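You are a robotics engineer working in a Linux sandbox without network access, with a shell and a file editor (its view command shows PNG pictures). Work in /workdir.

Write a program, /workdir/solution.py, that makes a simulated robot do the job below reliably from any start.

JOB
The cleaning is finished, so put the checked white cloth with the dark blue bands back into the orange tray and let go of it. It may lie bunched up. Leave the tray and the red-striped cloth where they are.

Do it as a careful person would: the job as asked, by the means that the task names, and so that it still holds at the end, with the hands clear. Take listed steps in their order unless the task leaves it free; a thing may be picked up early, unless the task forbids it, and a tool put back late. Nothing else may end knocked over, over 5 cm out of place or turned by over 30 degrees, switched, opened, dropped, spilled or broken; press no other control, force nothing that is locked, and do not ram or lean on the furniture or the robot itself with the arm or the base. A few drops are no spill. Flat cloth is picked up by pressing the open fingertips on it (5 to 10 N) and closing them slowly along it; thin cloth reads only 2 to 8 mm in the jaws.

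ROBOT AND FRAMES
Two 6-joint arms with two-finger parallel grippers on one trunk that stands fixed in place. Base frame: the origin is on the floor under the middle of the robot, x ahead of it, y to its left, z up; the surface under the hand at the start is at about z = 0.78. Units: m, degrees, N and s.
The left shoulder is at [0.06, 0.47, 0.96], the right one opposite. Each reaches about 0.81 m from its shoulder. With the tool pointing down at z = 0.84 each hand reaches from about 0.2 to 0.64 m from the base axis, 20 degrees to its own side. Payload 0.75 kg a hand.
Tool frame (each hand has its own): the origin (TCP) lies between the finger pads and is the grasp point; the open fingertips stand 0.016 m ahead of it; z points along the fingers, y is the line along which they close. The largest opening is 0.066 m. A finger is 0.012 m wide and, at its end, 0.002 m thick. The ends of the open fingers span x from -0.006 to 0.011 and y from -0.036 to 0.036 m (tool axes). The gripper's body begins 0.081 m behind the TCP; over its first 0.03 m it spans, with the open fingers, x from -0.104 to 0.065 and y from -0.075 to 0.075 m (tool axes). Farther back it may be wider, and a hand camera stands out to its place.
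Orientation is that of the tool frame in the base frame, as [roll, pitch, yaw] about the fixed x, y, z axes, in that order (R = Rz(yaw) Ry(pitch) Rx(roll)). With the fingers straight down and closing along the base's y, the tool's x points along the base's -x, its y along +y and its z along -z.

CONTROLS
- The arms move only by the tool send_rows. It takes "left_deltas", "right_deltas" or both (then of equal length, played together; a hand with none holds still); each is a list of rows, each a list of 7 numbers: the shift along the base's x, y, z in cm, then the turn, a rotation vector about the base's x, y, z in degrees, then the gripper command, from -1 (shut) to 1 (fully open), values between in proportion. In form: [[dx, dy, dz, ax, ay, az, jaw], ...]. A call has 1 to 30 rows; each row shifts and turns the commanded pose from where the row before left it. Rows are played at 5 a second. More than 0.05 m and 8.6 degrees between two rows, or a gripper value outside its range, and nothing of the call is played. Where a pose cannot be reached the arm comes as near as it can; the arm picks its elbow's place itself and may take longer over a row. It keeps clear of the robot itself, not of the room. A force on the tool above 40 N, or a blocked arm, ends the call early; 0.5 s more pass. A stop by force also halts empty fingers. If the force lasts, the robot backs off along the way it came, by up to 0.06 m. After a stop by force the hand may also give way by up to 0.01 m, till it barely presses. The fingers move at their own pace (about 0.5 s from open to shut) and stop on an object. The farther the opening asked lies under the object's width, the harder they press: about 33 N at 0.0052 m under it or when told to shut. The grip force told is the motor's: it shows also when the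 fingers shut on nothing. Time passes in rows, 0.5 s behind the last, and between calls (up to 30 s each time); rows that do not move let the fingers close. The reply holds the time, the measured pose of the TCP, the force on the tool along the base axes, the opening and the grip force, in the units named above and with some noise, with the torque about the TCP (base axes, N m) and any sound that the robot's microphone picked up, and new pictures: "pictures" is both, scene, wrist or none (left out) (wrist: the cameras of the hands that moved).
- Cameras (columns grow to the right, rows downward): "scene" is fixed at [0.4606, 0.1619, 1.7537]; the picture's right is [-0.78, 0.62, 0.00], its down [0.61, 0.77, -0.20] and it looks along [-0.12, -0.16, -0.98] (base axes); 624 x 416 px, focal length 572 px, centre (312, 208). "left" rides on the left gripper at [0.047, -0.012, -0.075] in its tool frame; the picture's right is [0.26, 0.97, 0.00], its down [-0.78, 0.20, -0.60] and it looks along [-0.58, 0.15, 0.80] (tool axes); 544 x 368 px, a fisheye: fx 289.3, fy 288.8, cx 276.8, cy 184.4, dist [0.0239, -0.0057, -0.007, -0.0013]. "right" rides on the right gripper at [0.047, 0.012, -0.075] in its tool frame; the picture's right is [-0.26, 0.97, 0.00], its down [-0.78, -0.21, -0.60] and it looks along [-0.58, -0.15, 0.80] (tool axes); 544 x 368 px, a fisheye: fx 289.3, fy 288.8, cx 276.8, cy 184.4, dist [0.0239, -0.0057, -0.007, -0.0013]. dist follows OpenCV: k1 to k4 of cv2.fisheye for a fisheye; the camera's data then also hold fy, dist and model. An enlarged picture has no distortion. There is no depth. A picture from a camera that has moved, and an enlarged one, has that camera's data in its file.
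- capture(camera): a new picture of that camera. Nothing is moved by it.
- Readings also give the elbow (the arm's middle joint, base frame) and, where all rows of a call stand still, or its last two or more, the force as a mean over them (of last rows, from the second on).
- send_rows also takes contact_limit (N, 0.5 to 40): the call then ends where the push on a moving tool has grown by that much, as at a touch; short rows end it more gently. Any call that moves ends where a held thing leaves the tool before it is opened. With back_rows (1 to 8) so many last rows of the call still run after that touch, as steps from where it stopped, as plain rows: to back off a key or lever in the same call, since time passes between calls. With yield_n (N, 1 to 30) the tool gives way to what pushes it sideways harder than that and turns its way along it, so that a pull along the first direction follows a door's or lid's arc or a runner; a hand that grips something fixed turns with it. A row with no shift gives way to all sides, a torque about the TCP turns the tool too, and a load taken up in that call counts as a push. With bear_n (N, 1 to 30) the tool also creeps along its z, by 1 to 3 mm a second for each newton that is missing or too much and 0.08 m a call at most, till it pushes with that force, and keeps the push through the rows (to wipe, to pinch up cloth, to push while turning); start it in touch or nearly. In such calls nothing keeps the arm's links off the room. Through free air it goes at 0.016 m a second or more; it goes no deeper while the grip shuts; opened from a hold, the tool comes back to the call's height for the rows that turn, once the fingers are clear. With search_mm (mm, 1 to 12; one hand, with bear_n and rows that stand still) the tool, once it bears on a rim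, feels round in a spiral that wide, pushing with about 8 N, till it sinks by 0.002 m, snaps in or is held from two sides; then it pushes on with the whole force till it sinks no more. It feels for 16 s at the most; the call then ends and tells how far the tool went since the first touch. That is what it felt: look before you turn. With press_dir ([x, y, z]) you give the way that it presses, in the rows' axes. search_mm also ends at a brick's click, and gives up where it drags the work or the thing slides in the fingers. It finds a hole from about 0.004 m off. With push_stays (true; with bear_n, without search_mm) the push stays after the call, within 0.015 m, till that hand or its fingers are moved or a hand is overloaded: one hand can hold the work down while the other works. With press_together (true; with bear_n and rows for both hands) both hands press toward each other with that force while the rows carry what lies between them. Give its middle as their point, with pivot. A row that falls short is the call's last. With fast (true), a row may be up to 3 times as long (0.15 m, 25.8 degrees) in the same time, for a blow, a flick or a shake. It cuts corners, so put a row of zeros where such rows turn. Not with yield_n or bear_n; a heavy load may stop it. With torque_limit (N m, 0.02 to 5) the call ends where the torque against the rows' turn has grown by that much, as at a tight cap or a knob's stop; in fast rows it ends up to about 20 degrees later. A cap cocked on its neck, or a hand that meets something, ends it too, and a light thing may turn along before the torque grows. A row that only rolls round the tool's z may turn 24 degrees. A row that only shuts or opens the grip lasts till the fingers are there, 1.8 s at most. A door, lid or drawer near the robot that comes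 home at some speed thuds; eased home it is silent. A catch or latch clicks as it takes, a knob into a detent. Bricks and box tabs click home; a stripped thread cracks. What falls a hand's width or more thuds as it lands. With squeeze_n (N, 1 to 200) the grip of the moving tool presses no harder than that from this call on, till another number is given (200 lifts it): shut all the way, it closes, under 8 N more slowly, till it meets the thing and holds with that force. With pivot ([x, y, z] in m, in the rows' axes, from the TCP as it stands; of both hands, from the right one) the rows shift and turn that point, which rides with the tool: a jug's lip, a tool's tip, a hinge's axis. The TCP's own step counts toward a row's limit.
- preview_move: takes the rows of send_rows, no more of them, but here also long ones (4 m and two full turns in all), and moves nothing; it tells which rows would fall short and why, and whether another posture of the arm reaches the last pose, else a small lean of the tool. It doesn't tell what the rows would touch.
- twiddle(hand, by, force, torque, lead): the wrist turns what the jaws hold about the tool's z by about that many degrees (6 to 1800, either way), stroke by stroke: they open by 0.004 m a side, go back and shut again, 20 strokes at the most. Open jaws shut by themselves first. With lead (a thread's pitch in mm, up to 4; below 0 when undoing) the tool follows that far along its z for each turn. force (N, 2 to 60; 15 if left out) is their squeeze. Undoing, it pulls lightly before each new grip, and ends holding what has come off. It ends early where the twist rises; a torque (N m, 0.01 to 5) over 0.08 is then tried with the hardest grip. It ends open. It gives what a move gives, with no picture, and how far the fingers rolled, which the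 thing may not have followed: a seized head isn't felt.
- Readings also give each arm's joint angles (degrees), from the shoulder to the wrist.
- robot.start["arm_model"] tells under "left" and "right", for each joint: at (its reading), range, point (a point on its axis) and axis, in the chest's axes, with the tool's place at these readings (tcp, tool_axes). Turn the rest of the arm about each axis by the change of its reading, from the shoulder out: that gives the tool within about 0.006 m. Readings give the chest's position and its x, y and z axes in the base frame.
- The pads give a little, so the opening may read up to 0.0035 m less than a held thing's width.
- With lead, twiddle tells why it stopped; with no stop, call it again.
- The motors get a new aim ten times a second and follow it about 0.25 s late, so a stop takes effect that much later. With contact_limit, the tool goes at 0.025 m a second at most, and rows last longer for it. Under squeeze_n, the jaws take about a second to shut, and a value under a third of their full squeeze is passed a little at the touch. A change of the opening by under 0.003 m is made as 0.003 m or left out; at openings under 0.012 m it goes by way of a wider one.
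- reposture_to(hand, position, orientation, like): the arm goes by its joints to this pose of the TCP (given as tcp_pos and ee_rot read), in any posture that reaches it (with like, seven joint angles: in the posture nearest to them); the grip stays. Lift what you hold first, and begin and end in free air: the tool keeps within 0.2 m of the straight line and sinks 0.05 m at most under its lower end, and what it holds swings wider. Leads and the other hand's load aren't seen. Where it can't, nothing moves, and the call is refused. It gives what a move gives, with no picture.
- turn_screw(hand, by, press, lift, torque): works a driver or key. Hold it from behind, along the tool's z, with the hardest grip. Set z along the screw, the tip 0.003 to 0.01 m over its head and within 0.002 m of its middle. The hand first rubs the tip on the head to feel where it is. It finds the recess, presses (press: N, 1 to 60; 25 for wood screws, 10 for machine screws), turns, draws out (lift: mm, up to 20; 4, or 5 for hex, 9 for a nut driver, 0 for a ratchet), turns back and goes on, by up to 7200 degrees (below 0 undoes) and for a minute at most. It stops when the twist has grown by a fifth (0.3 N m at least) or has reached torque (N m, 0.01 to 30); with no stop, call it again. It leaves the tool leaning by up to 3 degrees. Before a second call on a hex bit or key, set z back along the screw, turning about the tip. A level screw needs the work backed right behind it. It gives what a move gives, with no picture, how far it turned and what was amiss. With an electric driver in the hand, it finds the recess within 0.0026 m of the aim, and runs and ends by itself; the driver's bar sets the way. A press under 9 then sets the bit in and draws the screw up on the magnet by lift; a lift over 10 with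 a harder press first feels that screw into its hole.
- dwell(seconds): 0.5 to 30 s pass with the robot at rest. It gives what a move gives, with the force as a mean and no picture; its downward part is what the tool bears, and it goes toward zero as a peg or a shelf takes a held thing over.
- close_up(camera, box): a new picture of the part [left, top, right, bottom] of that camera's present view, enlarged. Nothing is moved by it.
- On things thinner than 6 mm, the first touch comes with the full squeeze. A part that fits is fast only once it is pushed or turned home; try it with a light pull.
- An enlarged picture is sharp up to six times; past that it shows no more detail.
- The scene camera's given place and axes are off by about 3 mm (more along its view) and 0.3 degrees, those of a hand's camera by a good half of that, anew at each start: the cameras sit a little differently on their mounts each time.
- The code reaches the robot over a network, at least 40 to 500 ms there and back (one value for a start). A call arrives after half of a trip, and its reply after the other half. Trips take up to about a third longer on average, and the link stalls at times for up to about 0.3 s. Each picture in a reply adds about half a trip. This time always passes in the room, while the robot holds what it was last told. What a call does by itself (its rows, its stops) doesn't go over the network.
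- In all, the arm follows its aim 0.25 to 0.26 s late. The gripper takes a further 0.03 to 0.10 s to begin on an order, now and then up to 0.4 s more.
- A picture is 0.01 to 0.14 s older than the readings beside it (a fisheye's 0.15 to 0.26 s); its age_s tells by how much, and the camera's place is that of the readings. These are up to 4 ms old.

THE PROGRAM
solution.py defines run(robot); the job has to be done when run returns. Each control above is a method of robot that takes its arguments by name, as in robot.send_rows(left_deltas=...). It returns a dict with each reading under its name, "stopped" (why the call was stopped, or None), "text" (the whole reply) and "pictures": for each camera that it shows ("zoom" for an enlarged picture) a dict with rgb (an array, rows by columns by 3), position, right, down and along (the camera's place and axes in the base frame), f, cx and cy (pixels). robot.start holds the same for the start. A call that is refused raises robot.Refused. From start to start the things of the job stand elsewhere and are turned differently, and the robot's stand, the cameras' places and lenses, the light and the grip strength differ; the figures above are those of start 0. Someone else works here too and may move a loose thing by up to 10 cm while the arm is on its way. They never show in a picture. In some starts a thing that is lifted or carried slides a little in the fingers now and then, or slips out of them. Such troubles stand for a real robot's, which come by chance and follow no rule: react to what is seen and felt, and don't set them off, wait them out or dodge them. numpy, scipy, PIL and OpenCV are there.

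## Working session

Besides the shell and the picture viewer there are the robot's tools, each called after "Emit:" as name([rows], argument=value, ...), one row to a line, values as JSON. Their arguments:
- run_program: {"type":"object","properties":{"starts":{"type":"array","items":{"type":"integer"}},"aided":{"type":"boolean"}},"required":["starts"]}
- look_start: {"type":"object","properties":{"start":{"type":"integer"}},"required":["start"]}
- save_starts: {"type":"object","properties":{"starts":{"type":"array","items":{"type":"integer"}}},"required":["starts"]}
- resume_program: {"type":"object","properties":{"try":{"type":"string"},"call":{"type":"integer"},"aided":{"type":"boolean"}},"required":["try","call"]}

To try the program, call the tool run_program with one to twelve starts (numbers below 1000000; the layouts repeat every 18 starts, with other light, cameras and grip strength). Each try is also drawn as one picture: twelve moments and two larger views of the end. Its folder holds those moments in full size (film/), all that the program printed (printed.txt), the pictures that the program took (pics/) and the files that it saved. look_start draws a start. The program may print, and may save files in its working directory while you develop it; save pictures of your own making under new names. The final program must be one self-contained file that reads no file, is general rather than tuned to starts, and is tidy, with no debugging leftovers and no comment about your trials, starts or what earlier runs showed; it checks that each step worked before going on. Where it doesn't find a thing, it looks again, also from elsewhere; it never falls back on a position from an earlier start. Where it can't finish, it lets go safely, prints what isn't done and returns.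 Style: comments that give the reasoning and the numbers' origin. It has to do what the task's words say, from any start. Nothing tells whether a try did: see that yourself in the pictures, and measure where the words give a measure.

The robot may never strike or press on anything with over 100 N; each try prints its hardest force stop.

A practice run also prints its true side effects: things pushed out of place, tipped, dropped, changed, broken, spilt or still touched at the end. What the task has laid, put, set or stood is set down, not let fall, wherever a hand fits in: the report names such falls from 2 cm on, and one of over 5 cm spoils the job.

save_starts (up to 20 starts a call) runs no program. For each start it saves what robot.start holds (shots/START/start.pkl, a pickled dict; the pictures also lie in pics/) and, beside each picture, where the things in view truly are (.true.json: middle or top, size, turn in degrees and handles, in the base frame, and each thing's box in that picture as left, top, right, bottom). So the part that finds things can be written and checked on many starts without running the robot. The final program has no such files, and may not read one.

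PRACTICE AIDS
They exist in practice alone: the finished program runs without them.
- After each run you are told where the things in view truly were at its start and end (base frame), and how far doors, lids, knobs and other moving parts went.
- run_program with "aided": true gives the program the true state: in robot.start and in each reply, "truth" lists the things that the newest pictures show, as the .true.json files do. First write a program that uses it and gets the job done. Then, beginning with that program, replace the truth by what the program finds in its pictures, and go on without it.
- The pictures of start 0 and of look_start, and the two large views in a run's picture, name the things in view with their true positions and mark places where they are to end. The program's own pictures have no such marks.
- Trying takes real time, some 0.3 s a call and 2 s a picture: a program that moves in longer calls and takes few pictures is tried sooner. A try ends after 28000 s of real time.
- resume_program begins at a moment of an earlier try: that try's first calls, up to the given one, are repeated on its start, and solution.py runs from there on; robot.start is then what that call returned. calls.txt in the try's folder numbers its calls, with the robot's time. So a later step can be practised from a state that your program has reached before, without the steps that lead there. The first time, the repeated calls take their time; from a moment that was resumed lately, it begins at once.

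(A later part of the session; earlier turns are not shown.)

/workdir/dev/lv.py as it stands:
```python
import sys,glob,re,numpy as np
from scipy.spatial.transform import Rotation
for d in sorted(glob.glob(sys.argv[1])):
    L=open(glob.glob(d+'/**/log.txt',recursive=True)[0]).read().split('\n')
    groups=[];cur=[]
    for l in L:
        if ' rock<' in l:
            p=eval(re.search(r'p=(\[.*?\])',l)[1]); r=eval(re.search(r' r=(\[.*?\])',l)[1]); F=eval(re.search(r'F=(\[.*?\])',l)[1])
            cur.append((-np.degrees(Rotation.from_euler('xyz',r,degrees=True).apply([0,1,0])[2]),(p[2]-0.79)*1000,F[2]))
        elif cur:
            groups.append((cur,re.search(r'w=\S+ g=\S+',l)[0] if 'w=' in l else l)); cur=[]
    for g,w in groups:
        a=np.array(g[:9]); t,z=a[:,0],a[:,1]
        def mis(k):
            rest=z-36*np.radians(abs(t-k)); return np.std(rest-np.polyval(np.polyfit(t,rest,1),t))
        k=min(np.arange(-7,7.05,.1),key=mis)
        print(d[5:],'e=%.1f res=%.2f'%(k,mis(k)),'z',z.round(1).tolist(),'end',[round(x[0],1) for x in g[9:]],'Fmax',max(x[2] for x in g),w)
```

Emit:
run_program(starts=[54,55,56,57,60,62,63,64,67,69,70,71], aided=true)

```text
start 54: the program ran to its end; ended at 426 s after 205 calls; force stops 0; side effects: none; picture: runs/009_start54/film.png
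truly, at the start (base frame, m): checked cloth middle [0.372, -0.162, 0.781], its own corners [[0.253, -0.057, 0.781], [0.248, -0.256, 0.781], [0.486, -0.262, 0.781], [0.491, -0.063, 0.781]], 100% lying open; tray top [0.331, 0.185, 0.784], turned 75.0 degrees; orange tray middle [0.331, 0.185, 0.809], turned 75.0 degrees; sponge middle [0.55, 0.22, 0.796]; nail brush middle [0.56, 0.31, 0.797], turned 5.0 degrees; yellow spray head middle [0.721, -0.112, 0.88], turned -170.0 degrees; red-striped cloth middle [0.615, 0.065, 0.781], its own corners [[0.504, 0.154, 0.782], [0.515, -0.039, 0.782], [0.725, -0.02, 0.781], [0.712, 0.17, 0.782]], 97% lying open; water sprayer middle [0.705, -0.115, 0.851], turned -170.0 degrees; red trigger middle [0.744, -0.108, 0.924], turned to -0.0 degrees (shut 0.0, open 20.0); bathroom cleaner trigger middle [0.743, 0.254, 1.005], turned to -0.0 degrees (shut 0.0, open 20.0); empty soap carton middle [0.556, 0.434, 0.797], turned -104.0 degrees
truly, at the end (base frame, m): checked cloth middle [0.411, -0.099, 0.801], its own corners [[0.414, -0.12, 0.781], [0.386, -0.124, 0.782], [0.423, -0.112, 0.789], [0.447, -0.066, 0.789]], 21% lying open; tray top [0.331, 0.185, 0.784], turned 75.0 degrees; laundry capsule middle [0.541, 0.583, 0.794], turned 4.0 degrees; empty soap carton middle [0.556, 0.434, 0.797], turned -104.0 degrees; laundry capsule middle [0.539, 0.626, 0.794], turned -2.0 degrees; capsule box middle [0.57, 0.605, 0.8], turned -90.0 degrees; laundry capsule middle [0.601, 0.584, 0.794], turned -4.0 degrees; nail brush middle [0.56, 0.31, 0.797], turned 5.0 degrees; laundry capsule middle [0.6, 0.627, 0.794], turned 3.0 degrees; orange tray middle [0.331, 0.185, 0.809], turned 75.0 degrees; sponge middle [0.55, 0.22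, 0.796]; blue bath jug middle [0.73, 0.518, 0.84], turned -150.0 degrees
truly, parts that move: red trigger turns from 0 (shut) to 20 (open) degrees: -0 at the start, -0 to -0 on the way, -0 at the end; bathroom cleaner trigger turns from 0 (shut) to 20 (open) degrees: -0 at the start, -0 to -0 on the way, -0 at the end; left cupboard door turns from 0 (shut) to 100 (open) degrees: 0 at the start, 0 to 0 on the way, 0 at the end
Not done: the checked cloth does not lie wholly in the orange tray.

start 55: the program ran to its end; ended at 66 s after 35 calls; force stops 0; side effects: none; picture: runs/009_start55/film.png
truly, at the start (base frame, m): checked cloth middle [0.372, -0.162, 0.781], its own corners [[0.253, -0.057, 0.781], [0.248, -0.256, 0.781], [0.486, -0.262, 0.781], [0.491, -0.063, 0.781]], 100% lying open; tray top [0.342, 0.173, 0.784], turned 82.0 degrees; orange tray middle [0.342, 0.173, 0.809], turned 82.0 degrees; sponge middle [0.55, 0.22, 0.796]; nail brush middle [0.56, 0.31, 0.797], turned 5.0 degrees; yellow spray head middle [0.721, -0.112, 0.88], turned -170.0 degrees; red-striped cloth middle [0.615, 0.065, 0.781], its own corners [[0.504, 0.154, 0.782], [0.515, -0.039, 0.782], [0.725, -0.02, 0.781], [0.712, 0.17, 0.782]], 97% lying open; water sprayer middle [0.705, -0.115, 0.851], turned -170.0 degrees; red trigger middle [0.744, -0.108, 0.924], turned to -0.0 degrees (shut 0.0, open 20.0); bathroom cleaner trigger middle [0.743, 0.254, 1.005], turned to -0.0 degrees (shut 0.0, open 20.0)
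truly, at the end (base frame, m): checked cloth middle [0.345, 0.176, 0.806], its own corners [[0.355, 0.204, 0.785], [0.327, 0.093, 0.787], [0.379, 0.182, 0.785], [0.334, 0.235, 0.785]], 25% lying open; tray top [0.342, 0.173, 0.784], turned 82.0 degrees; laundry capsule middle [0.541, 0.583, 0.794], turned 4.0 degrees; empty soap carton middle [0.556, 0.434, 0.797], turned -104.0 degrees; laundry capsule middle [0.539, 0.626, 0.794], turned -2.0 degrees; capsule box middle [0.57, 0.605, 0.8], turned -90.0 degrees; laundry capsule middle [0.601, 0.584, 0.794], turned -4.0 degrees; nail brush middle [0.56, 0.31, 0.797], turned 5.0 degrees; laundry capsule middle [0.6, 0.627, 0.794], turned 3.0 degrees; orange tray middle [0.342, 0.173, 0.809], turned 82.0 degrees; sponge middle [0.55, 0.22, 0.796]; blue bath jug middle [0.73, 0.518, 0.84], turned -150.0 degrees
truly, parts that move: red trigger turns from 0 (shut) to 20 (open) degrees: -0 at the start, -0 to -0 on the way, -0 at the end; bathroom cleaner trigger turns from 0 (shut) to 20 (open) degrees: -0 at the start, -0 to -0 on the way, -0 at the end; left cupboard door turns from 0 (shut) to 100 (open) degrees: 0 at the start, 0 to 0 on the way, 0 at the end; top counter drawer slides from 0 (shut) to 420 (open) mm: 0 at the start, 0 to 0 on the way, 0 at the end
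Done: the checked cloth lies in the orange tray and the hands are clear.

start 56: the program ran to its end; ended at 58 s after 34 calls; force stops 0; side effects: none; picture: runs/009_start56/film.png
truly, at the start (base frame, m): checked cloth middle [0.373, -0.162, 0.781], its own corners [[0.253, -0.057, 0.781], [0.248, -0.256, 0.781], [0.486, -0.262, 0.781], [0.491, -0.063, 0.781]], 100% lying open; tray top [0.317, 0.111, 0.784], turned 90.0 degrees; orange tray middle [0.317, 0.111, 0.809], turned 90.0 degrees; yellow spray head middle [0.721, -0.112, 0.88], turned -170.0 degrees; sponge middle [0.55, 0.22, 0.796]; water sprayer middle [0.705, -0.115, 0.851], turned -170.0 degrees; red-striped cloth middle [0.615, 0.065, 0.781], its own corners [[0.504, 0.154, 0.782], [0.516, -0.039, 0.782], [0.725, -0.02, 0.781], [0.712, 0.17, 0.782]], 97% lying open; red trigger middle [0.744, -0.108, 0.924], turned to -0.0 degrees (shut 0.0, open 20.0)
truly, at the end (base frame, m): checked cloth middle [0.291, 0.116, 0.8], its own corners [[0.303, 0.151, 0.785], [0.249, 0.051, 0.785], [0.33, 0.11, 0.785], [0.273, 0.162, 0.787]], 29% lying open; tray top [0.317, 0.111, 0.784], turned 90.0 degrees; empty soap carton middle [0.556, 0.434, 0.797], turned -104.0 degrees; capsule box middle [0.57, 0.605, 0.8], turned -90.0 degrees; nail brush middle [0.56, 0.31, 0.797], turned 5.0 degrees; sponge middle [0.55, 0.22, 0.796]; blue bath jug middle [0.73, 0.518, 0.84], turned -150.0 degrees
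truly, parts that move: red trigger turns from 0 (shut) to 20 (open) degrees: -0 at the start, -0 to -0 on the way, -0 at the end; left cupboard door turns from 0 (shut) to 100 (open) degrees: 0 at the start, 0 to 0 on the way, 0 at the end; top counter drawer slides from 0 (shut) to 420 (open) mm: 0 at the start, 0 to 0 on the way, 0 at the end
Done: the checked cloth lies in the orange tray and the hands are clear.

start 57: the program ran to its end; ended at 66 s after 35 calls; force stops 0; side effects: none; picture: runs/009_start57/film.png
truly, at the start (base frame, m): checked cloth middle [0.372, -0.162, 0.781], its own corners [[0.253, -0.057, 0.781], [0.248, -0.256, 0.781], [0.486, -0.262, 0.781], [0.491, -0.063, 0.781]], 100% lying open; tray top [0.348, 0.14, 0.784], turned 84.0 degrees; orange tray middle [0.348, 0.14, 0.809], turned 84.0 degrees; sponge middle [0.55, 0.22, 0.796]; yellow spray head middle [0.721, -0.112, 0.88], turned -170.0 degrees; red-striped cloth middle [0.615, 0.065, 0.781], its own corners [[0.504, 0.154, 0.782], [0.515, -0.039, 0.782], [0.725, -0.02, 0.781], [0.712, 0.17, 0.782]], 97% lying open; water sprayer middle [0.705, -0.115, 0.851], turned -170.0 degrees; nail brush middle [0.56, 0.31, 0.797], turned 5.0 degrees; red trigger middle [0.744, -0.108, 0.924], turned to -0.0 degrees (shut 0.0, open 20.0)
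truly, at the end (base frame, m): checked cloth middle [0.349, 0.136, 0.803], its own corners [[0.388, 0.185, 0.785], [0.343, 0.076, 0.79], [0.374, 0.146, 0.785], [0.356, 0.186, 0.788]], 23% lying open; tray top [0.348, 0.14, 0.784], turned 84.0 degrees; laundry capsule middle [0.541, 0.583, 0.794], turned 4.0 degrees; empty soap carton middle [0.556, 0.434, 0.797], turned -104.0 degrees; laundry capsule middle [0.539, 0.626, 0.794], turned -2.0 degrees; capsule box middle [0.57, 0.605, 0.8], turned -90.0 degrees; laundry capsule middle [0.601, 0.584, 0.794], turned -4.0 degrees; nail brush middle [0.56, 0.31, 0.797], turned 5.0 degrees; laundry capsule middle [0.6, 0.627, 0.794], turned 3.0 degrees; sponge middle [0.55, 0.22, 0.796]; blue bath jug middle [0.73, 0.518, 0.84], turned -150.0 degrees
truly, parts that move: red trigger turns from 0 (shut) to 20 (open) degrees: -0 at the start, -0 to -0 on the way, -0 at the end; left cupboard door turns from 0 (shut) to 100 (open) degrees: 0 at the start, 0 to 0 on the way, 0 at the end; bathroom cleaner trigger turns from 0 (shut) to 20 (open) degrees: -0 at the start, -0 to -0 on the way, -0 at the end; top counter drawer slides from 0 (shut) to 420 (open) mm: 0 at the start, 0 to 0 on the way, 0 at the end
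Done: the checked cloth lies in the orange tray and the hands are clear.

start 60: the program ran to its end; ended at 96 s after 55 calls; force stops 0; side effects: none; picture: runs/009_start60/film.png
truly, at the start (base frame, m): checked cloth middle [0.372, -0.162, 0.781], its own corners [[0.253, -0.057, 0.781], [0.248, -0.256, 0.781], [0.486, -0.262, 0.781], [0.491, -0.063, 0.781]], 100% lying open; tray top [0.359, 0.172, 0.784], turned -87.0 degrees; orange tray middle [0.359, 0.172, 0.809], turned -87.0 degrees; sponge middle [0.55, 0.22, 0.796]; nail brush middle [0.56, 0.31, 0.797], turned 5.0 degrees; yellow spray head middle [0.721, -0.112, 0.88], turned -170.0 degrees; red-striped cloth middle [0.615, 0.065, 0.781], its own corners [[0.504, 0.154, 0.782], [0.515, -0.039, 0.782], [0.725, -0.02, 0.781], [0.712, 0.17, 0.782]], 97% lying open; water sprayer middle [0.705, -0.115, 0.851], turned -170.0 degrees; red trigger middle [0.744, -0.108, 0.924], turned to -0.0 degrees (shut 0.0, open 20.0); bathroom cleaner trigger middle [0.743, 0.254, 1.005], turned to -0.0 degrees (shut 0.0, open 20.0); empty soap carton middle [0.556, 0.434, 0.797], turned -104.0 degrees
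truly, at the end (base frame, m): checked cloth middle [0.348, 0.178, 0.801], its own corners [[0.328, 0.21, 0.785], [0.346, 0.12, 0.787], [0.409, 0.166, 0.785], [0.314, 0.222, 0.788]], 28% lying open; tray top [0.359, 0.172, 0.784], turned -87.0 degrees; laundry capsule middle [0.541, 0.583, 0.794], turned 4.0 degrees; empty soap carton middle [0.556, 0.434, 0.797], turned -104.0 degrees; capsule box middle [0.57, 0.605, 0.8], turned -90.0 degrees; laundry capsule middle [0.601, 0.584, 0.794], turned -4.0 degrees; nail brush middle [0.56, 0.31, 0.797], turned 5.0 degrees; laundry capsule middle [0.6, 0.627, 0.794], turned 3.0 degrees; orange tray middle [0.359, 0.172, 0.809], turned -87.0 degrees; sponge middle [0.55, 0.22, 0.796]; blue bath jug middle [0.73, 0.518, 0.84], turned -150.0 degrees
truly, parts that move: red trigger turns from 0 (shut) to 20 (open) degrees: -0 at the start, -0 to -0 on the way, -0 at the end; bathroom cleaner trigger turns from 0 (shut) to 20 (open) degrees: -0 at the start, -0 to -0 on the way, -0 at the end; left cupboard door turns from 0 (shut) to 100 (open) degrees: 0 at the start, 0 to 0 on the way, 0 at the end; top counter drawer slides from 0 (shut) to 420 (open) mm: 0 at the start, 0 to 0 on the way, 0 at the end
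Done: the checked cloth lies in the orange tray and the hands are clear.

start 62: the program ran to its end; ended at 68 s after 35 calls; force stops 0; side effects: none; picture: runs/009_start62/film.png
truly, at the start (base frame, m): checked cloth middle [0.372, -0.162, 0.781], its own corners [[0.253, -0.057, 0.781], [0.248, -0.256, 0.781], [0.486, -0.262, 0.781], [0.491, -0.063, 0.781]], 100% lying open; tray top [0.311, 0.09, 0.784], turned -89.0 degrees; orange tray middle [0.311, 0.09, 0.809], turned -89.0 degrees; sponge middle [0.55, 0.22, 0.796]; red-striped cloth middle [0.615, 0.065, 0.781], its own corners [[0.504, 0.154, 0.782], [0.515, -0.039, 0.782], [0.725, -0.02, 0.781], [0.712, 0.17, 0.782]], 97% lying open; nail brush middle [0.56, 0.31, 0.797], turned 5.0 degrees; yellow spray head middle [0.721, -0.112, 0.88], turned -170.0 degrees; water sprayer middle [0.705, -0.115, 0.851], turned -170.0 degrees; red trigger middle [0.744, -0.108, 0.924], turned to -0.0 degrees (shut 0.0, open 20.0); bathroom cleaner trigger middle [0.743, 0.254, 1.005], turned to -0.0 degrees (shut 0.0, open 20.0)
truly, at the end (base frame, m): checked cloth middle [0.3, 0.091, 0.8], its own corners [[0.297, 0.158, 0.785], [0.299, 0.046, 0.792], [0.339, 0.09, 0.786], [0.282, 0.138, 0.79]], 28% lying open; tray top [0.311, 0.09, 0.784], turned -89.0 degrees; laundry capsule middle [0.541, 0.583, 0.794], turned 4.0 degrees; empty soap carton middle [0.556, 0.434, 0.797], turned -104.0 degrees; laundry capsule middle [0.539, 0.626, 0.794], turned -2.0 degrees; capsule box middle [0.57, 0.605, 0.8], turned -90.0 degrees; laundry capsule middle [0.601, 0.584, 0.794], turned -4.0 degrees; nail brush middle [0.56, 0.31, 0.797], turned 5.0 degrees; laundry capsule middle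 [0.6, 0.627, 0.794], turned 3.0 degrees; sponge middle [0.55, 0.22, 0.796]; blue bath jug middle [0.73, 0.518, 0.84], turned -150.0 degrees
truly, parts that move: red trigger turns from 0 (shut) to 20 (open) degrees: -0 at the start, -0 to -0 on the way, -0 at the end; bathroom cleaner trigger turns from 0 (shut) to 20 (open) degrees: -0 at the start, -0 to -0 on the way, -0 at the end; left cupboard door turns from 0 (shut) to 100 (open) degrees: 0 at the start, 0 to 0 on the way, 0 at the end; top counter drawer slides from 0 (shut) to 420 (open) mm: 0 at the start, 0 to 0 on the way, 0 at the end
Done: the checked cloth lies in the orange tray and the hands are clear.

start 63: the program ran to its end; ended at 124 s after 54 calls; force stops 0; side effects: none; picture: runs/009_start63/film.png
truly, at the start (base frame, m): checked cloth middle [0.423, -0.112, 0.781], its own corners [[0.303, -0.007, 0.781], [0.298, -0.206, 0.781], [0.536, -0.212, 0.781], [0.541, -0.013, 0.781]], 100% lying open; tray top [0.369, 0.254, 0.784], turned -89.0 degrees; orange tray middle [0.369, 0.254, 0.809], turned -89.0 degrees; sponge middle [0.6, 0.27, 0.796]; nail brush middle [0.61, 0.36, 0.797], turned 5.0 degrees; red-striped cloth middle [0.665, 0.115, 0.781], its own corners [[0.554, 0.204, 0.782], [0.566, 0.011, 0.782], [0.775, 0.03, 0.781], [0.762, 0.22, 0.782]], 97% lying open; yellow spray head middle [0.771, -0.062, 0.88], turned -170.0 degrees; bathroom cleaner trigger middle [0.792, 0.304, 1.005], turned to -0.0 degrees (shut 0.0, open 20.0); water sprayer middle [0.755, -0.065, 0.851], turned -170.0 degrees
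truly, at the end (base frame, m): checked cloth middle [0.374, 0.285, 0.799], its own corners [[0.327, 0.312, 0.785], [0.411, 0.197, 0.785], [0.323, 0.282, 0.789], [0.369, 0.279, 0.785]], 22% lying open; tray top [0.369, 0.254, 0.784], turned -89.0 degrees; orange tray middle [0.369, 0.254, 0.809], turned -89.0 degrees; empty soap carton middle [0.606, 0.484, 0.797], turned -104.0 degrees; nail brush middle [0.61, 0.36, 0.797], turned 5.0 degrees; sponge middle [0.6, 0.27, 0.796]
truly, parts that move: bathroom cleaner trigger turns from 0 (shut) to 20 (open) degrees: -0 at the start, -0 to -0 on the way, -0 at the end; red trigger turns from 0 (shut) to 20 (open) degrees: -0 at the start, -0 to -0 on the way, -0 at the end; left cupboard door turns from 0 (shut) to 100 (open) degrees: 0 at the start, 0 to 0 on the way, 0 at the end
Done: the checked cloth lies in the orange tray and the hands are clear.

start 64: the program ran to its end; ended at 76 s after 35 calls; force stops 0; side effects: none; picture: runs/009_start64/film.png
truly, at the start (base frame, m): checked cloth middle [0.372, -0.162, 0.781], its own corners [[0.253, -0.057, 0.781], [0.248, -0.256, 0.781], [0.486, -0.262, 0.781], [0.491, -0.063, 0.781]], 100% lying open; tray top [0.34, 0.117, 0.784], turned 74.0 degrees; orange tray middle [0.34, 0.117, 0.809], turned 74.0 degrees; sponge middle [0.55, 0.22, 0.796]; nail brush middle [0.56, 0.31, 0.797], turned 5.0 degrees; yellow spray head middle [0.721, -0.112, 0.88], turned -170.0 degrees; red-striped cloth middle [0.615, 0.065, 0.781], its own corners [[0.504, 0.154, 0.782], [0.515, -0.039, 0.782], [0.725, -0.02, 0.781], [0.712, 0.17, 0.782]], 97% lying open; water sprayer middle [0.705, -0.115, 0.851], turned -170.0 degrees; red trigger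 middle [0.744, -0.108, 0.924], turned to -0.0 degrees (shut 0.0, open 20.0); bathroom cleaner trigger middle [0.743, 0.254, 1.005], turned to -0.0 degrees (shut 0.0, open 20.0); empty soap carton middle [0.556, 0.434, 0.797], turned -104.0 degrees
truly, at the end (base frame, m): checked cloth middle [0.358, 0.104, 0.798], its own corners [[0.39, 0.161, 0.785], [0.32, 0.073, 0.787], [0.39, 0.111, 0.786], [0.341, 0.155, 0.787]], 30% lying open; tray top [0.34, 0.117, 0.784], turned 74.0 degrees; laundry capsule middle [0.541, 0.583, 0.794], turned 4.0 degrees; empty soap carton middle [0.556, 0.434, 0.797], turned -104.0 degrees; laundry capsule middle [0.539, 0.626, 0.794], turned -2.0 degrees; capsule box middle [0.57, 0.605, 0.8], turned -90.0 degrees; laundry capsule middle [0.601, 0.584, 0.794], turned -4.0 degrees; nail brush middle [0.56, 0.31, 0.797], turned 5.0 degrees; laundry capsule middle [0.6, 0.627, 0.794], turned 3.0 degrees; sponge middle [0.55, 0.22, 0.796]; blue bath jug middle [0.73, 0.518, 0.84], turned -150.0 degrees
truly, parts that move: red trigger turns from 0 (shut) to 20 (open) degrees: -0 at the start, -0 to -0 on the way, -0 at the end; bathroom cleaner trigger turns from 0 (shut) to 20 (open) degrees: -0 at the start, -0 to -0 on the way, -0 at the end; left cupboard door turns from 0 (shut) to 100 (open) degrees: 0 at the start, 0 to 0 on the way, 0 at the end; top counter drawer slides from 0 (shut) to 420 (open) mm: 0 at the start, 0 to 0 on the way, 0 at the end
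Done: the checked cloth lies in the orange tray and the hands are clear.

start 67: the program ran to its end; ended at 114 s after 52 calls; force stops 0; side effects: none; picture: runs/009_start67/film.png
truly, at the start (base frame, m): checked cloth middle [0.373, -0.112, 0.781], its own corners [[0.253, -0.007, 0.781], [0.248, -0.206, 0.781], [0.486, -0.212, 0.781], [0.491, -0.013, 0.781]], 100% lying open; tray top [0.328, 0.178, 0.784], turned 1.0 degrees; orange tray middle [0.328, 0.178, 0.809], turned 1.0 degrees; sponge middle [0.55, 0.27, 0.796]; nail brush middle [0.56, 0.36, 0.797], turned 5.0 degrees; yellow spray head middle [0.721, -0.062, 0.88], turned -170.0 degrees; red-striped cloth middle [0.615, 0.115, 0.781], its own corners [[0.504, 0.204, 0.782], [0.516, 0.011, 0.782], [0.725, 0.03, 0.781], [0.712, 0.22, 0.782]], 97% lying open; bathroom cleaner trigger middle [0.742, 0.304, 1.005], turned to -0.0 degrees (shut 0.0, open 20.0); water sprayer middle [0.705, -0.065, 0.851], turned -170.0 degrees; red trigger middle [0.744, -0.058, 0.924], turned to -0.0 degrees (shut 0.0, open 20.0); empty soap carton middle [0.556, 0.484, 0.797], turned -104.0 degrees; bathroom cleaner middle [0.755, 0.27, 0.915], turned -70.0 degrees
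truly, at the end (base frame, m): checked cloth middle [0.32, 0.194, 0.802], its own corners [[0.283, 0.224, 0.786], [0.335, 0.155, 0.787], [0.322, 0.187, 0.79], [0.295, 0.228, 0.789]], 23% lying open; tray top [0.328, 0.178, 0.784], turned 1.0 degrees; empty soap carton middle [0.556, 0.484, 0.797], turned -104.0 degrees; laundry capsule middle [0.541, 0.633, 0.794], turned 4.0 degrees; nail brush middle [0.56, 0.36, 0.797], turned 5.0 degrees; laundry capsule middle [0.539, 0.676, 0.794], turned -2.0 degrees; capsule box middle [0.57, 0.655, 0.8], turned -90.0 degrees; laundry capsule middle [0.601, 0.634, 0.794], turned -4.0 degrees; sponge middle [0.55, 0.27, 0.796]; laundry capsule middle [0.6, 0.677, 0.794], turned 3.0 degrees; orange tray middle [0.328, 0.178, 0.809], turned 1.0 degrees
truly, parts that move: bathroom cleaner trigger turns from 0 (shut) to 20 (open) degrees: -0 at the start, -0 to -0 on the way, -0 at the end; red trigger turns from 0 (shut) to 20 (open) degrees: -0 at the start, -0 to -0 on the way, -0 at the end; top counter drawer slides from 0 (shut) to 420 (open) mm: 0 at the start, 0 to 0 on the way, 0 at the end; left cupboard door turns from 0 (shut) to 100 (open) degrees: 0 at the start, 0 to 0 on the way, 0 at the end
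Done: the checked cloth lies in the orange tray and the hands are clear.

start 69: the program ran to its end; ended at 104 s after 54 calls; force stops 0; side effects: none; picture: runs/009_start69/film.png
truly, at the start (base frame, m): checked cloth middle [0.372, -0.162, 0.781], its own corners [[0.253, -0.057, 0.781], [0.248, -0.256, 0.781], [0.486, -0.262, 0.781], [0.491, -0.063, 0.781]], 100% lying open; tray top [0.361, 0.251, 0.784], turned -90.0 degrees; orange tray middle [0.361, 0.251, 0.809], turned -90.0 degrees; red-striped cloth middle [0.615, 0.065, 0.781], its own corners [[0.504, 0.154, 0.782], [0.515, -0.039, 0.782], [0.725, -0.02, 0.781], [0.712, 0.17, 0.782]], 97% lying open; yellow spray head middle [0.721, -0.112, 0.88], turned -170.0 degrees; sponge middle [0.55, 0.22, 0.796]; water sprayer middle [0.705, -0.115, 0.851], turned -170.0 degrees; nail brush middle [0.56, 0.31, 0.797], turned 5.0 degrees; red trigger middle [0.744, -0.108, 0.924], turned to -0.0 degrees (shut 0.0, open 20.0); bathroom cleaner trigger middle [0.743, 0.254, 1.005], turned to -0.0 degrees (shut 0.0, open 20.0)
truly, at the end (base frame, m): checked cloth middle [0.365, 0.262, 0.801], its own corners [[0.351, 0.28, 0.786], [0.358, 0.225, 0.79], [0.37, 0.254, 0.788], [0.352, 0.314, 0.788]], 24% lying open; tray top [0.361, 0.251, 0.784], turned -90.0 degrees; orange tray middle [0.361, 0.251, 0.809], turned -90.0 degrees; nail brush middle [0.56, 0.31, 0.797], turned 5.0 degrees; sponge middle [0.55, 0.22, 0.796]
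truly, parts that move: red trigger turns from 0 (shut) to 20 (open) degrees: -0 at the start, -0 to -0 on the way, -0 at the end; bathroom cleaner trigger turns from 0 (shut) to 20 (open) degrees: -0 at the start, -0 to -0 on the way, -0 at the end; left cupboard door turns from 0 (shut) to 100 (open) degrees: 0 at the start, 0 to 0 on the way, 0 at the end
Done: the checked cloth lies in the orange tray and the hands are clear.

start 70: the program ran to its end; ended at 111 s after 52 calls; force stops 0; side effects: none; picture: runs/009_start70/film.png
truly, at the start (base frame, m): checked cloth middle [0.372, -0.112, 0.781], its own corners [[0.253, -0.007, 0.781], [0.248, -0.206, 0.781], [0.486, -0.212, 0.781], [0.491, -0.013, 0.781]], 100% lying open; tray top [0.339, 0.243, 0.784], turned 100.0 degrees; orange tray middle [0.339, 0.243, 0.809], turned 100.0 degrees; sponge middle [0.55, 0.27, 0.796]; yellow spray head middle [0.721, -0.062, 0.88], turned -170.0 degrees; nail brush middle [0.56, 0.36, 0.797], turned 5.0 degrees; water sprayer middle [0.705, -0.065, 0.851], turned -170.0 degrees; red trigger middle [0.744, -0.058, 0.924], turned to -0.0 degrees (shut 0.0, open 20.0); bathroom cleaner trigger middle [0.743, 0.304, 1.005], turned to -0.0 degrees (shut 0.0, open 20.0); red-striped cloth middle [0.615, 0.115, 0.781], its own corners [[0.504, 0.204, 0.782], [0.516, 0.011, 0.782], [0.725, 0.03, 0.781], [0.712, 0.22, 0.782]], 97% lying open
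truly, at the end (base frame, m): checked cloth middle [0.335, 0.253, 0.798], its own corners [[0.316, 0.276, 0.789], [0.291, 0.189, 0.785], [0.372, 0.218, 0.785], [0.351, 0.301, 0.786]], 28% lying open; tray top [0.339, 0.243, 0.784], turned 100.0 degrees; empty soap carton middle [0.556, 0.484, 0.797], turned -104.0 degrees; nail brush middle [0.56, 0.36, 0.797], turned 5.0 degrees; orange tray middle [0.339, 0.243, 0.809], turned 100.0 degrees; capsule box middle [0.57, 0.655, 0.8], turned -90.0 degrees; laundry capsule middle [0.601, 0.634, 0.794], turned -4.0 degrees; sponge middle [0.55, 0.27, 0.796]; laundry capsule middle [0.6, 0.677, 0.794], turned 3.0 degrees; bathroom cleaner trigger middle [0.743, 0.304, 1.005], turned to -0.0 degrees (shut 0.0, open 20.0)
truly, parts that move: red trigger turns from 0 (shut) to 20 (open) degrees: -0 at the start, -0 to -0 on the way, -0 at the end; bathroom cleaner trigger turns from 0 (shut) to 20 (open) degrees: -0 at the start, -0 to -0 on the way, -0 at the end; left cupboard door turns from 0 (shut) to 100 (open) degrees: 0 at the start, 0 to 0 on the way, 0 at the end; top counter drawer slides from 0 (shut) to 420 (open) mm: 0 at the start, 0 to 0 on the way, 0 at the end
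Done: the checked cloth lies in the orange tray and the hands are clear.

start 71: the program ran to its end; ended at 116 s after 53 calls; force stops 0; side effects: none; picture: runs/009_start71/film.png
truly, at the start (base frame, m): checked cloth middle [0.373, -0.162, 0.781], its own corners [[0.253, -0.057, 0.781], [0.248, -0.256, 0.781], [0.486, -0.262, 0.781], [0.491, -0.063, 0.781]], 100% lying open; tray top [0.333, 0.193, 0.784], turned 79.0 degrees; orange tray middle [0.333, 0.193, 0.809], turned 79.0 degrees; sponge middle [0.55, 0.22, 0.796]; nail brush middle [0.56, 0.31, 0.797], turned 5.0 degrees; red-striped cloth middle [0.615, 0.065, 0.781], its own corners [[0.504, 0.154, 0.782], [0.516, -0.039, 0.782], [0.725, -0.02, 0.781], [0.712, 0.17, 0.782]], 97% lying open; yellow spray head middle [0.721, -0.112, 0.88], turned -170.0 degrees; bathroom cleaner trigger middle [0.742, 0.254, 1.005], turned to -0.0 degrees (shut 0.0, open 20.0); water sprayer middle [0.705, -0.115, 0.851], turned -170.0 degrees; red trigger middle [0.744, -0.108, 0.924], turned to -0.0 degrees (shut 0.0, open 20.0)
truly, at the end (base frame, m): checked cloth middle [0.304, 0.196, 0.801], its own corners [[0.274, 0.159, 0.786], [0.281, 0.194, 0.789], [0.394, 0.179, 0.787], [0.296, 0.245, 0.792]], 32% lying open; laundry capsule middle [0.541, 0.583, 0.794], turned 4.0 degrees; empty soap carton middle [0.556, 0.434, 0.797], turned -104.0 degrees; laundry capsule middle [0.539, 0.626, 0.794], turned -2.0 degrees; capsule box middle [0.57, 0.605, 0.8], turned -90.0 degrees; laundry capsule middle [0.601, 0.584, 0.794], turned -4.0 degrees; laundry capsule middle [0.6, 0.627, 0.794], turned 3.0 degrees; nail brush middle [0.56, 0.31, 0.797], turned 5.0 degrees; orange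 tray middle [0.333, 0.193, 0.809], turned 79.0 degrees; sponge middle [0.55, 0.22, 0.796]; blue bath jug middle [0.73, 0.518, 0.84], turned -150.0 degrees
truly, parts that move: bathroom cleaner trigger turns from 0 (shut) to 20 (open) degrees: -0 at the start, -0 to -0 on the way, -0 at the end; red trigger turns from 0 (shut) to 20 (open) degrees: -0 at the start, -0 to -0 on the way, -0 at the end; left cupboard door turns from 0 (shut) to 100 (open) degrees: 0 at the start, 0 to 0 on the way, 0 at the end; top counter drawer slides from 0 (shut) to 420 (open) mm: 0 at the start, 0 to 0 on the way, 0 at the end
Done: the checked cloth lies in the orange tray and the hands are clear.
```

```bash
cd /workdir && grep "set_down<\|survey<work" runs/009_start54/log.txt | grep -v "^[0-9]* move<park" | cut -c1-220 | head -24; for d in runs/009*; do echo -n "$d "; grep -h "grip<set_down" $d/log.txt | tail -1| grep -o " p=\[[^]]*\] r=\[[^]]*\]" | tr '\n' ' '; tail -1 $d/log.txt | grep -o "cloth .* top [0-9.]*"; done; python dev/lv.py 'runs/009*' | cut -c1-40,100-; grep -h STOP runs/009*/log.txt | cut -c1-200
```

```text
3 picture<pictures<survey<work {'camera': 'scene'} | cloth [0.372, -0.162, 0.781] top 0.782 | tray [0.331, 0.185] 75.0
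29 move<set_down<carry t=52 r n=7 p=[0.3683, -0.0853, 0.8144] r=[180.0, -0.1, -128.7] F=[4, 4, 6] w=0.002 g=27.3 | cloth [0.369, -0.096, 0.796] top 0.825 | tray [0.331, 0.185] 75.0
30 grip<set_down<carry t=55 r n=3 p=[0.3681, -0.0854, 0.8142] r=[179.9, -0.2, -128.7] F=[1, 1, 0] w=0.066 g=0.0 | cloth [0.384, -0.11, 0.798] top 0.83 | tray [0.331, 0.185] 75.0
33 picture<pictures<survey<work {'camera': 'scene'} | cloth [0.383, -0.113, 0.799] top 0.832 | tray [0.331, 0.185] 75.0
48 move<set_down<carry t=93 r n=8 p=[0.3803, -0.0924, 0.8161] r=[-179.9, 0.4, -130.4] F=[2, 4, 5] w=0.0062 g=10.1 | cloth [0.381, -0.084, 0.814] top 0.854 | tray [0.331, 0.185] 75.0
49 grip<set_down<carry t=100 r n=3 p=[0.3795, -0.0934, 0.8155] r=[-179.9, 0.1, -130.3] F=[-5, -5, -1] w=0.066 g=0.1 | cloth [0.383, -0.087, 0.802] top 0.84 | tray [0.331, 0.185] 75.0
52 picture<pictures<survey<work {'camera': 'scene'} | cloth [0.383, -0.087, 0.802] top 0.84 | tray [0.331, 0.185] 75.0
67 move<set_down<carry t=132 r n=8 p=[0.3841, -0.0894, 0.8159] r=[179.7, 0.1, -130.5] F=[3, 2, 5] w=0.0046 g=26.9 | cloth [0.385, -0.08, 0.819] top 0.861 | tray [0.331, 0.185] 75.0
68 grip<set_down<carry t=139 r n=3 p=[0.3845, -0.089, 0.8158] r=[179.6, 0.3, -130.5] F=[-1, 1, 0] w=0.0658 g=0.1 | cloth [0.386, -0.081, 0.803] top 0.843 | tray [0.331, 0.185] 75.0
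71 picture<pictures<survey<work {'camera': 'scene'} | cloth [0.386, -0.081, 0.803] top 0.843 | tray [0.331, 0.185] 75.0
86 move<set_down<carry t=182 r n=8 p=[0.3949, -0.091, 0.8153] r=[-179.8, 0.1, -131.5] F=[1, 0, 6] w=0.0051 g=18.1 | cloth [0.39, -0.09, 0.817] top 0.857 | tray [0.331, 0.185] 75.0
87 grip<set_down<carry t=184 r n=3 p=[0.3946, -0.091, 0.8151] r=[-179.9, 0.0, -131.5] F=[6, 6, 1] w=0.066 g=0.0 | cloth [0.391, -0.093, 0.802] top 0.84 | tray [0.331, 0.185] 75.0
90 picture<pictures<survey<work {'camera': 'scene'} | cloth [0.391, -0.093, 0.802] top 0.84 | tray [0.331, 0.185] 75.0
105 move<set_down<carry t=221 r n=8 p=[0.3923, -0.0931, 0.8173] r=[179.7, 0.0, -131.5] F=[2, 2, 5] w=0.0062 g=6.1 | cloth [0.391, -0.089, 0.821] top 0.863 | tray [0.331, 0.185] 75.0
106 grip<set_down<carry t=223 r n=3 p=[0.3924, -0.0933, 0.8171] r=[179.7, 0.0, -131.6] F=[-1, -1, 0] w=0.066 g=0.0 | cloth [0.392, -0.089, 0.802] top 0.842 | tray [0.331, 0.185] 75.0
109 picture<pictures<survey<work {'camera': 'scene'} | cloth [0.392, -0.089, 0.802] top 0.842 | tray [0.331, 0.185] 75.0
124 move<set_down<carry t=260 r n=8 p=[0.4008, -0.0934, 0.816] r=[-180.0, 0.1, -132.3] F=[1, -1, 5] w=0.0044 g=26.6 | cloth [0.399, -0.09, 0.82] top 0.861 | tray [0.331, 0.185] 75.0
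125 grip<set_down<carry t=262 r n=3 p=[0.4008, -0.0935, 0.8159] r=[-180.0, 0.1, -132.3] F=[-1, -1, 0] w=0.066 g=0.1 | cloth [0.399, -0.091, 0.802] top 0.841 | tray [0.331, 0.185] 75.0
128 picture<pictures<survey<work {'camera': 'scene'} | cloth [0.399, -0.091, 0.802] top 0.841 | tray [0.331, 0.185] 75.0
143 move<set_down<carry t=299 r n=8 p=[0.4081, -0.0993, 0.8144] r=[179.8, 0.2, -133.2] F=[2, 3, 6] w=0.0037 g=26.2 | cloth [0.406, -0.097, 0.817] top 0.858 | tray [0.331, 0.185] 75.0
144 grip<set_down<carry t=306 r n=3 p=[0.4077, -0.0989, 0.8144] r=[179.7, 0.2, -133.2] F=[1, 2, 0] w=0.0658 g=0.2 | cloth [0.405, -0.098, 0.802] top 0.842 | tray [0.331, 0.185] 75.0
147 picture<pictures<survey<work {'camera': 'scene'} | cloth [0.405, -0.098, 0.802] top 0.842 | tray [0.331, 0.185] 75.0
162 move<set_down<carry t=337 r n=8 p=[0.4091, -0.0986, 0.8143] r=[-179.9, 0.3, -133.3] F=[1, 1, 5] w=0.0033 g=27.1 | cloth [0.406, -0.097, 0.819] top 0.86 | tray [0.331, 0.185] 75.0
163 grip<set_down<carry t=339 r n=3 p=[0.4088, -0.0985, 0.8141] r=[-180.0, 0.2, -133.4] F=[-1, 0, 0] w=0.066 g=0.1 | cloth [0.406, -0.098, 0.802] top 0.842 | tray [0.331, 0.185] 75.0
runs/009_start54  p=[0.4142, -0.098, 0.8118] r=[-180.0, -0.1, -133.5] cloth [0.411, -0.099, 0.801] top 0.84
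runs/009_start55  p=[0.3409, 0.1697, 0.8399] r=[-179.8, 41.2, -113.4] cloth [0.345, 0.176, 0.806] top 0.855
runs/009_start56  p=[0.3163, 0.1039, 0.8132] r=[-180.0, 18.3, -113.9] cloth [0.291, 0.116, 0.8] top 0.837
runs/009_start57  p=[0.3417, 0.1323, 0.8236] r=[-179.8, 30.0, -114.7] cloth [0.349, 0.136, 0.803] top 0.851
runs/009_start60  p=[0.3597, 0.169, 0.8137] r=[179.9, -0.1, 134.9] cloth [0.348, 0.178, 0.801] top 0.839
runs/009_start62  p=[0.3134, 0.0878, 0.8165] r=[179.9, 13.7, -114.4] cloth [0.3, 0.091, 0.8] top 0.835
runs/009_start63  p=[0.3669, 0.2536, 0.8133] r=[-179.8, -0.2, 145.1] cloth [0.374, 0.285, 0.799] top 0.832
runs/009_start64  p=[0.3386, 0.1157, 0.8159] r=[-179.7, 24.0, -115.1] cloth [0.358, 0.104, 0.798] top 0.835
runs/009_start67  p=[0.329, 0.1766, 0.8125] r=[180.0, 0.0, 132.5] cloth [0.32, 0.194, 0.802] top 0.837
runs/009_start69  p=[0.365, 0.2528, 0.8113] r=[-179.9, -0.2, 144.8] cloth [0.365, 0.262, 0.801] top 0.835
runs/009_start70  p=[0.3351, 0.2454, 0.8148] r=[-179.9, 0.1, 140.7] cloth [0.335, 0.253, 0.798] top 0.828
runs/009_start71  p=[0.3324, 0.1909, 0.8124] r=[179.8, -0.2, 134.6] cloth [0.304, 0.196, 0.801] top 0.841
009_start54 e=-0.2 res=0.15 z [11.2, 10.)] Fmax 14 w=0.002 g=26.9
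009_start55 e=-0.9 res=0.07 z [11.8, 11.0.4), np.float64(-0.8)] Fmax 14 w=0.0021 g=27.2
009_start56 e=-2.9 res=0.08 z [12.4, 11.(-2.7)] Fmax 15 w=0.002 g=21.3
009_start57 e=-0.6 res=0.07 z [12.1, 11..2), np.float64(-0.5)] Fmax 14 w=0.0029 g=4.5
009_start60 e=2.7 res=0.08 z [10.1, 9.6,p.float64(2.3), np.float64(2.6)] Fmax 14 w=0.0022 g=32.9
009_start62 e=-1.2 res=0.17 z [12.0, 11..7), np.float64(-1.1)] Fmax 15 w=0.0059 g=4.8
009_start63 e=0.2 res=0.16 z [12.4, 12.28), np.float64(0.3)] Fmax 14 w=0.0022 g=32.9
009_start64 e=0.1 res=0.11 z [12.2, 11.75), np.float64(0.2)] Fmax 15 w=0.0061 g=2.9
009_start67 e=-3.0 res=0.14 z [12.1, 11.-2.4), np.float64(-2.9)] Fmax 13 w=0.002 g=26.9
009_start69 e=-1.1 res=0.20 z [10.9, 10.3), np.float64(-1.2)] Fmax 14 w=0.0022 g=23.5
009_start70 e=-0.3 res=0.11 z [12.2, 11..4), np.float64(-0.4)] Fmax 15 w=0.0022 g=33.0
009_start71 e=3.8 res=0.07 z [9.8, 9.1, .float64(3.7)] Fmax 16 w=0.0021 g=20.9
58 grip<pinch<work t=118 r n=11 p=[0.3881, -0.1027, 0.7953] r=[179.9, 0.7, -131.8] F=[-8, -8, 0] w=0.0266 g=0.0 STOP stopped in row 6 (right hand): the held thing left the tool; the commanded pose is 
153 grip<pinch<work t=323 r n=11 p=[0.4137, -0.1028, 0.7952] r=[179.9, 0.9, -133.9] F=[-2, -1, 0] w=0.0447 g=0.1 STOP stopped in row 3 (right hand): the held thing left the tool; the commanded pose is
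```

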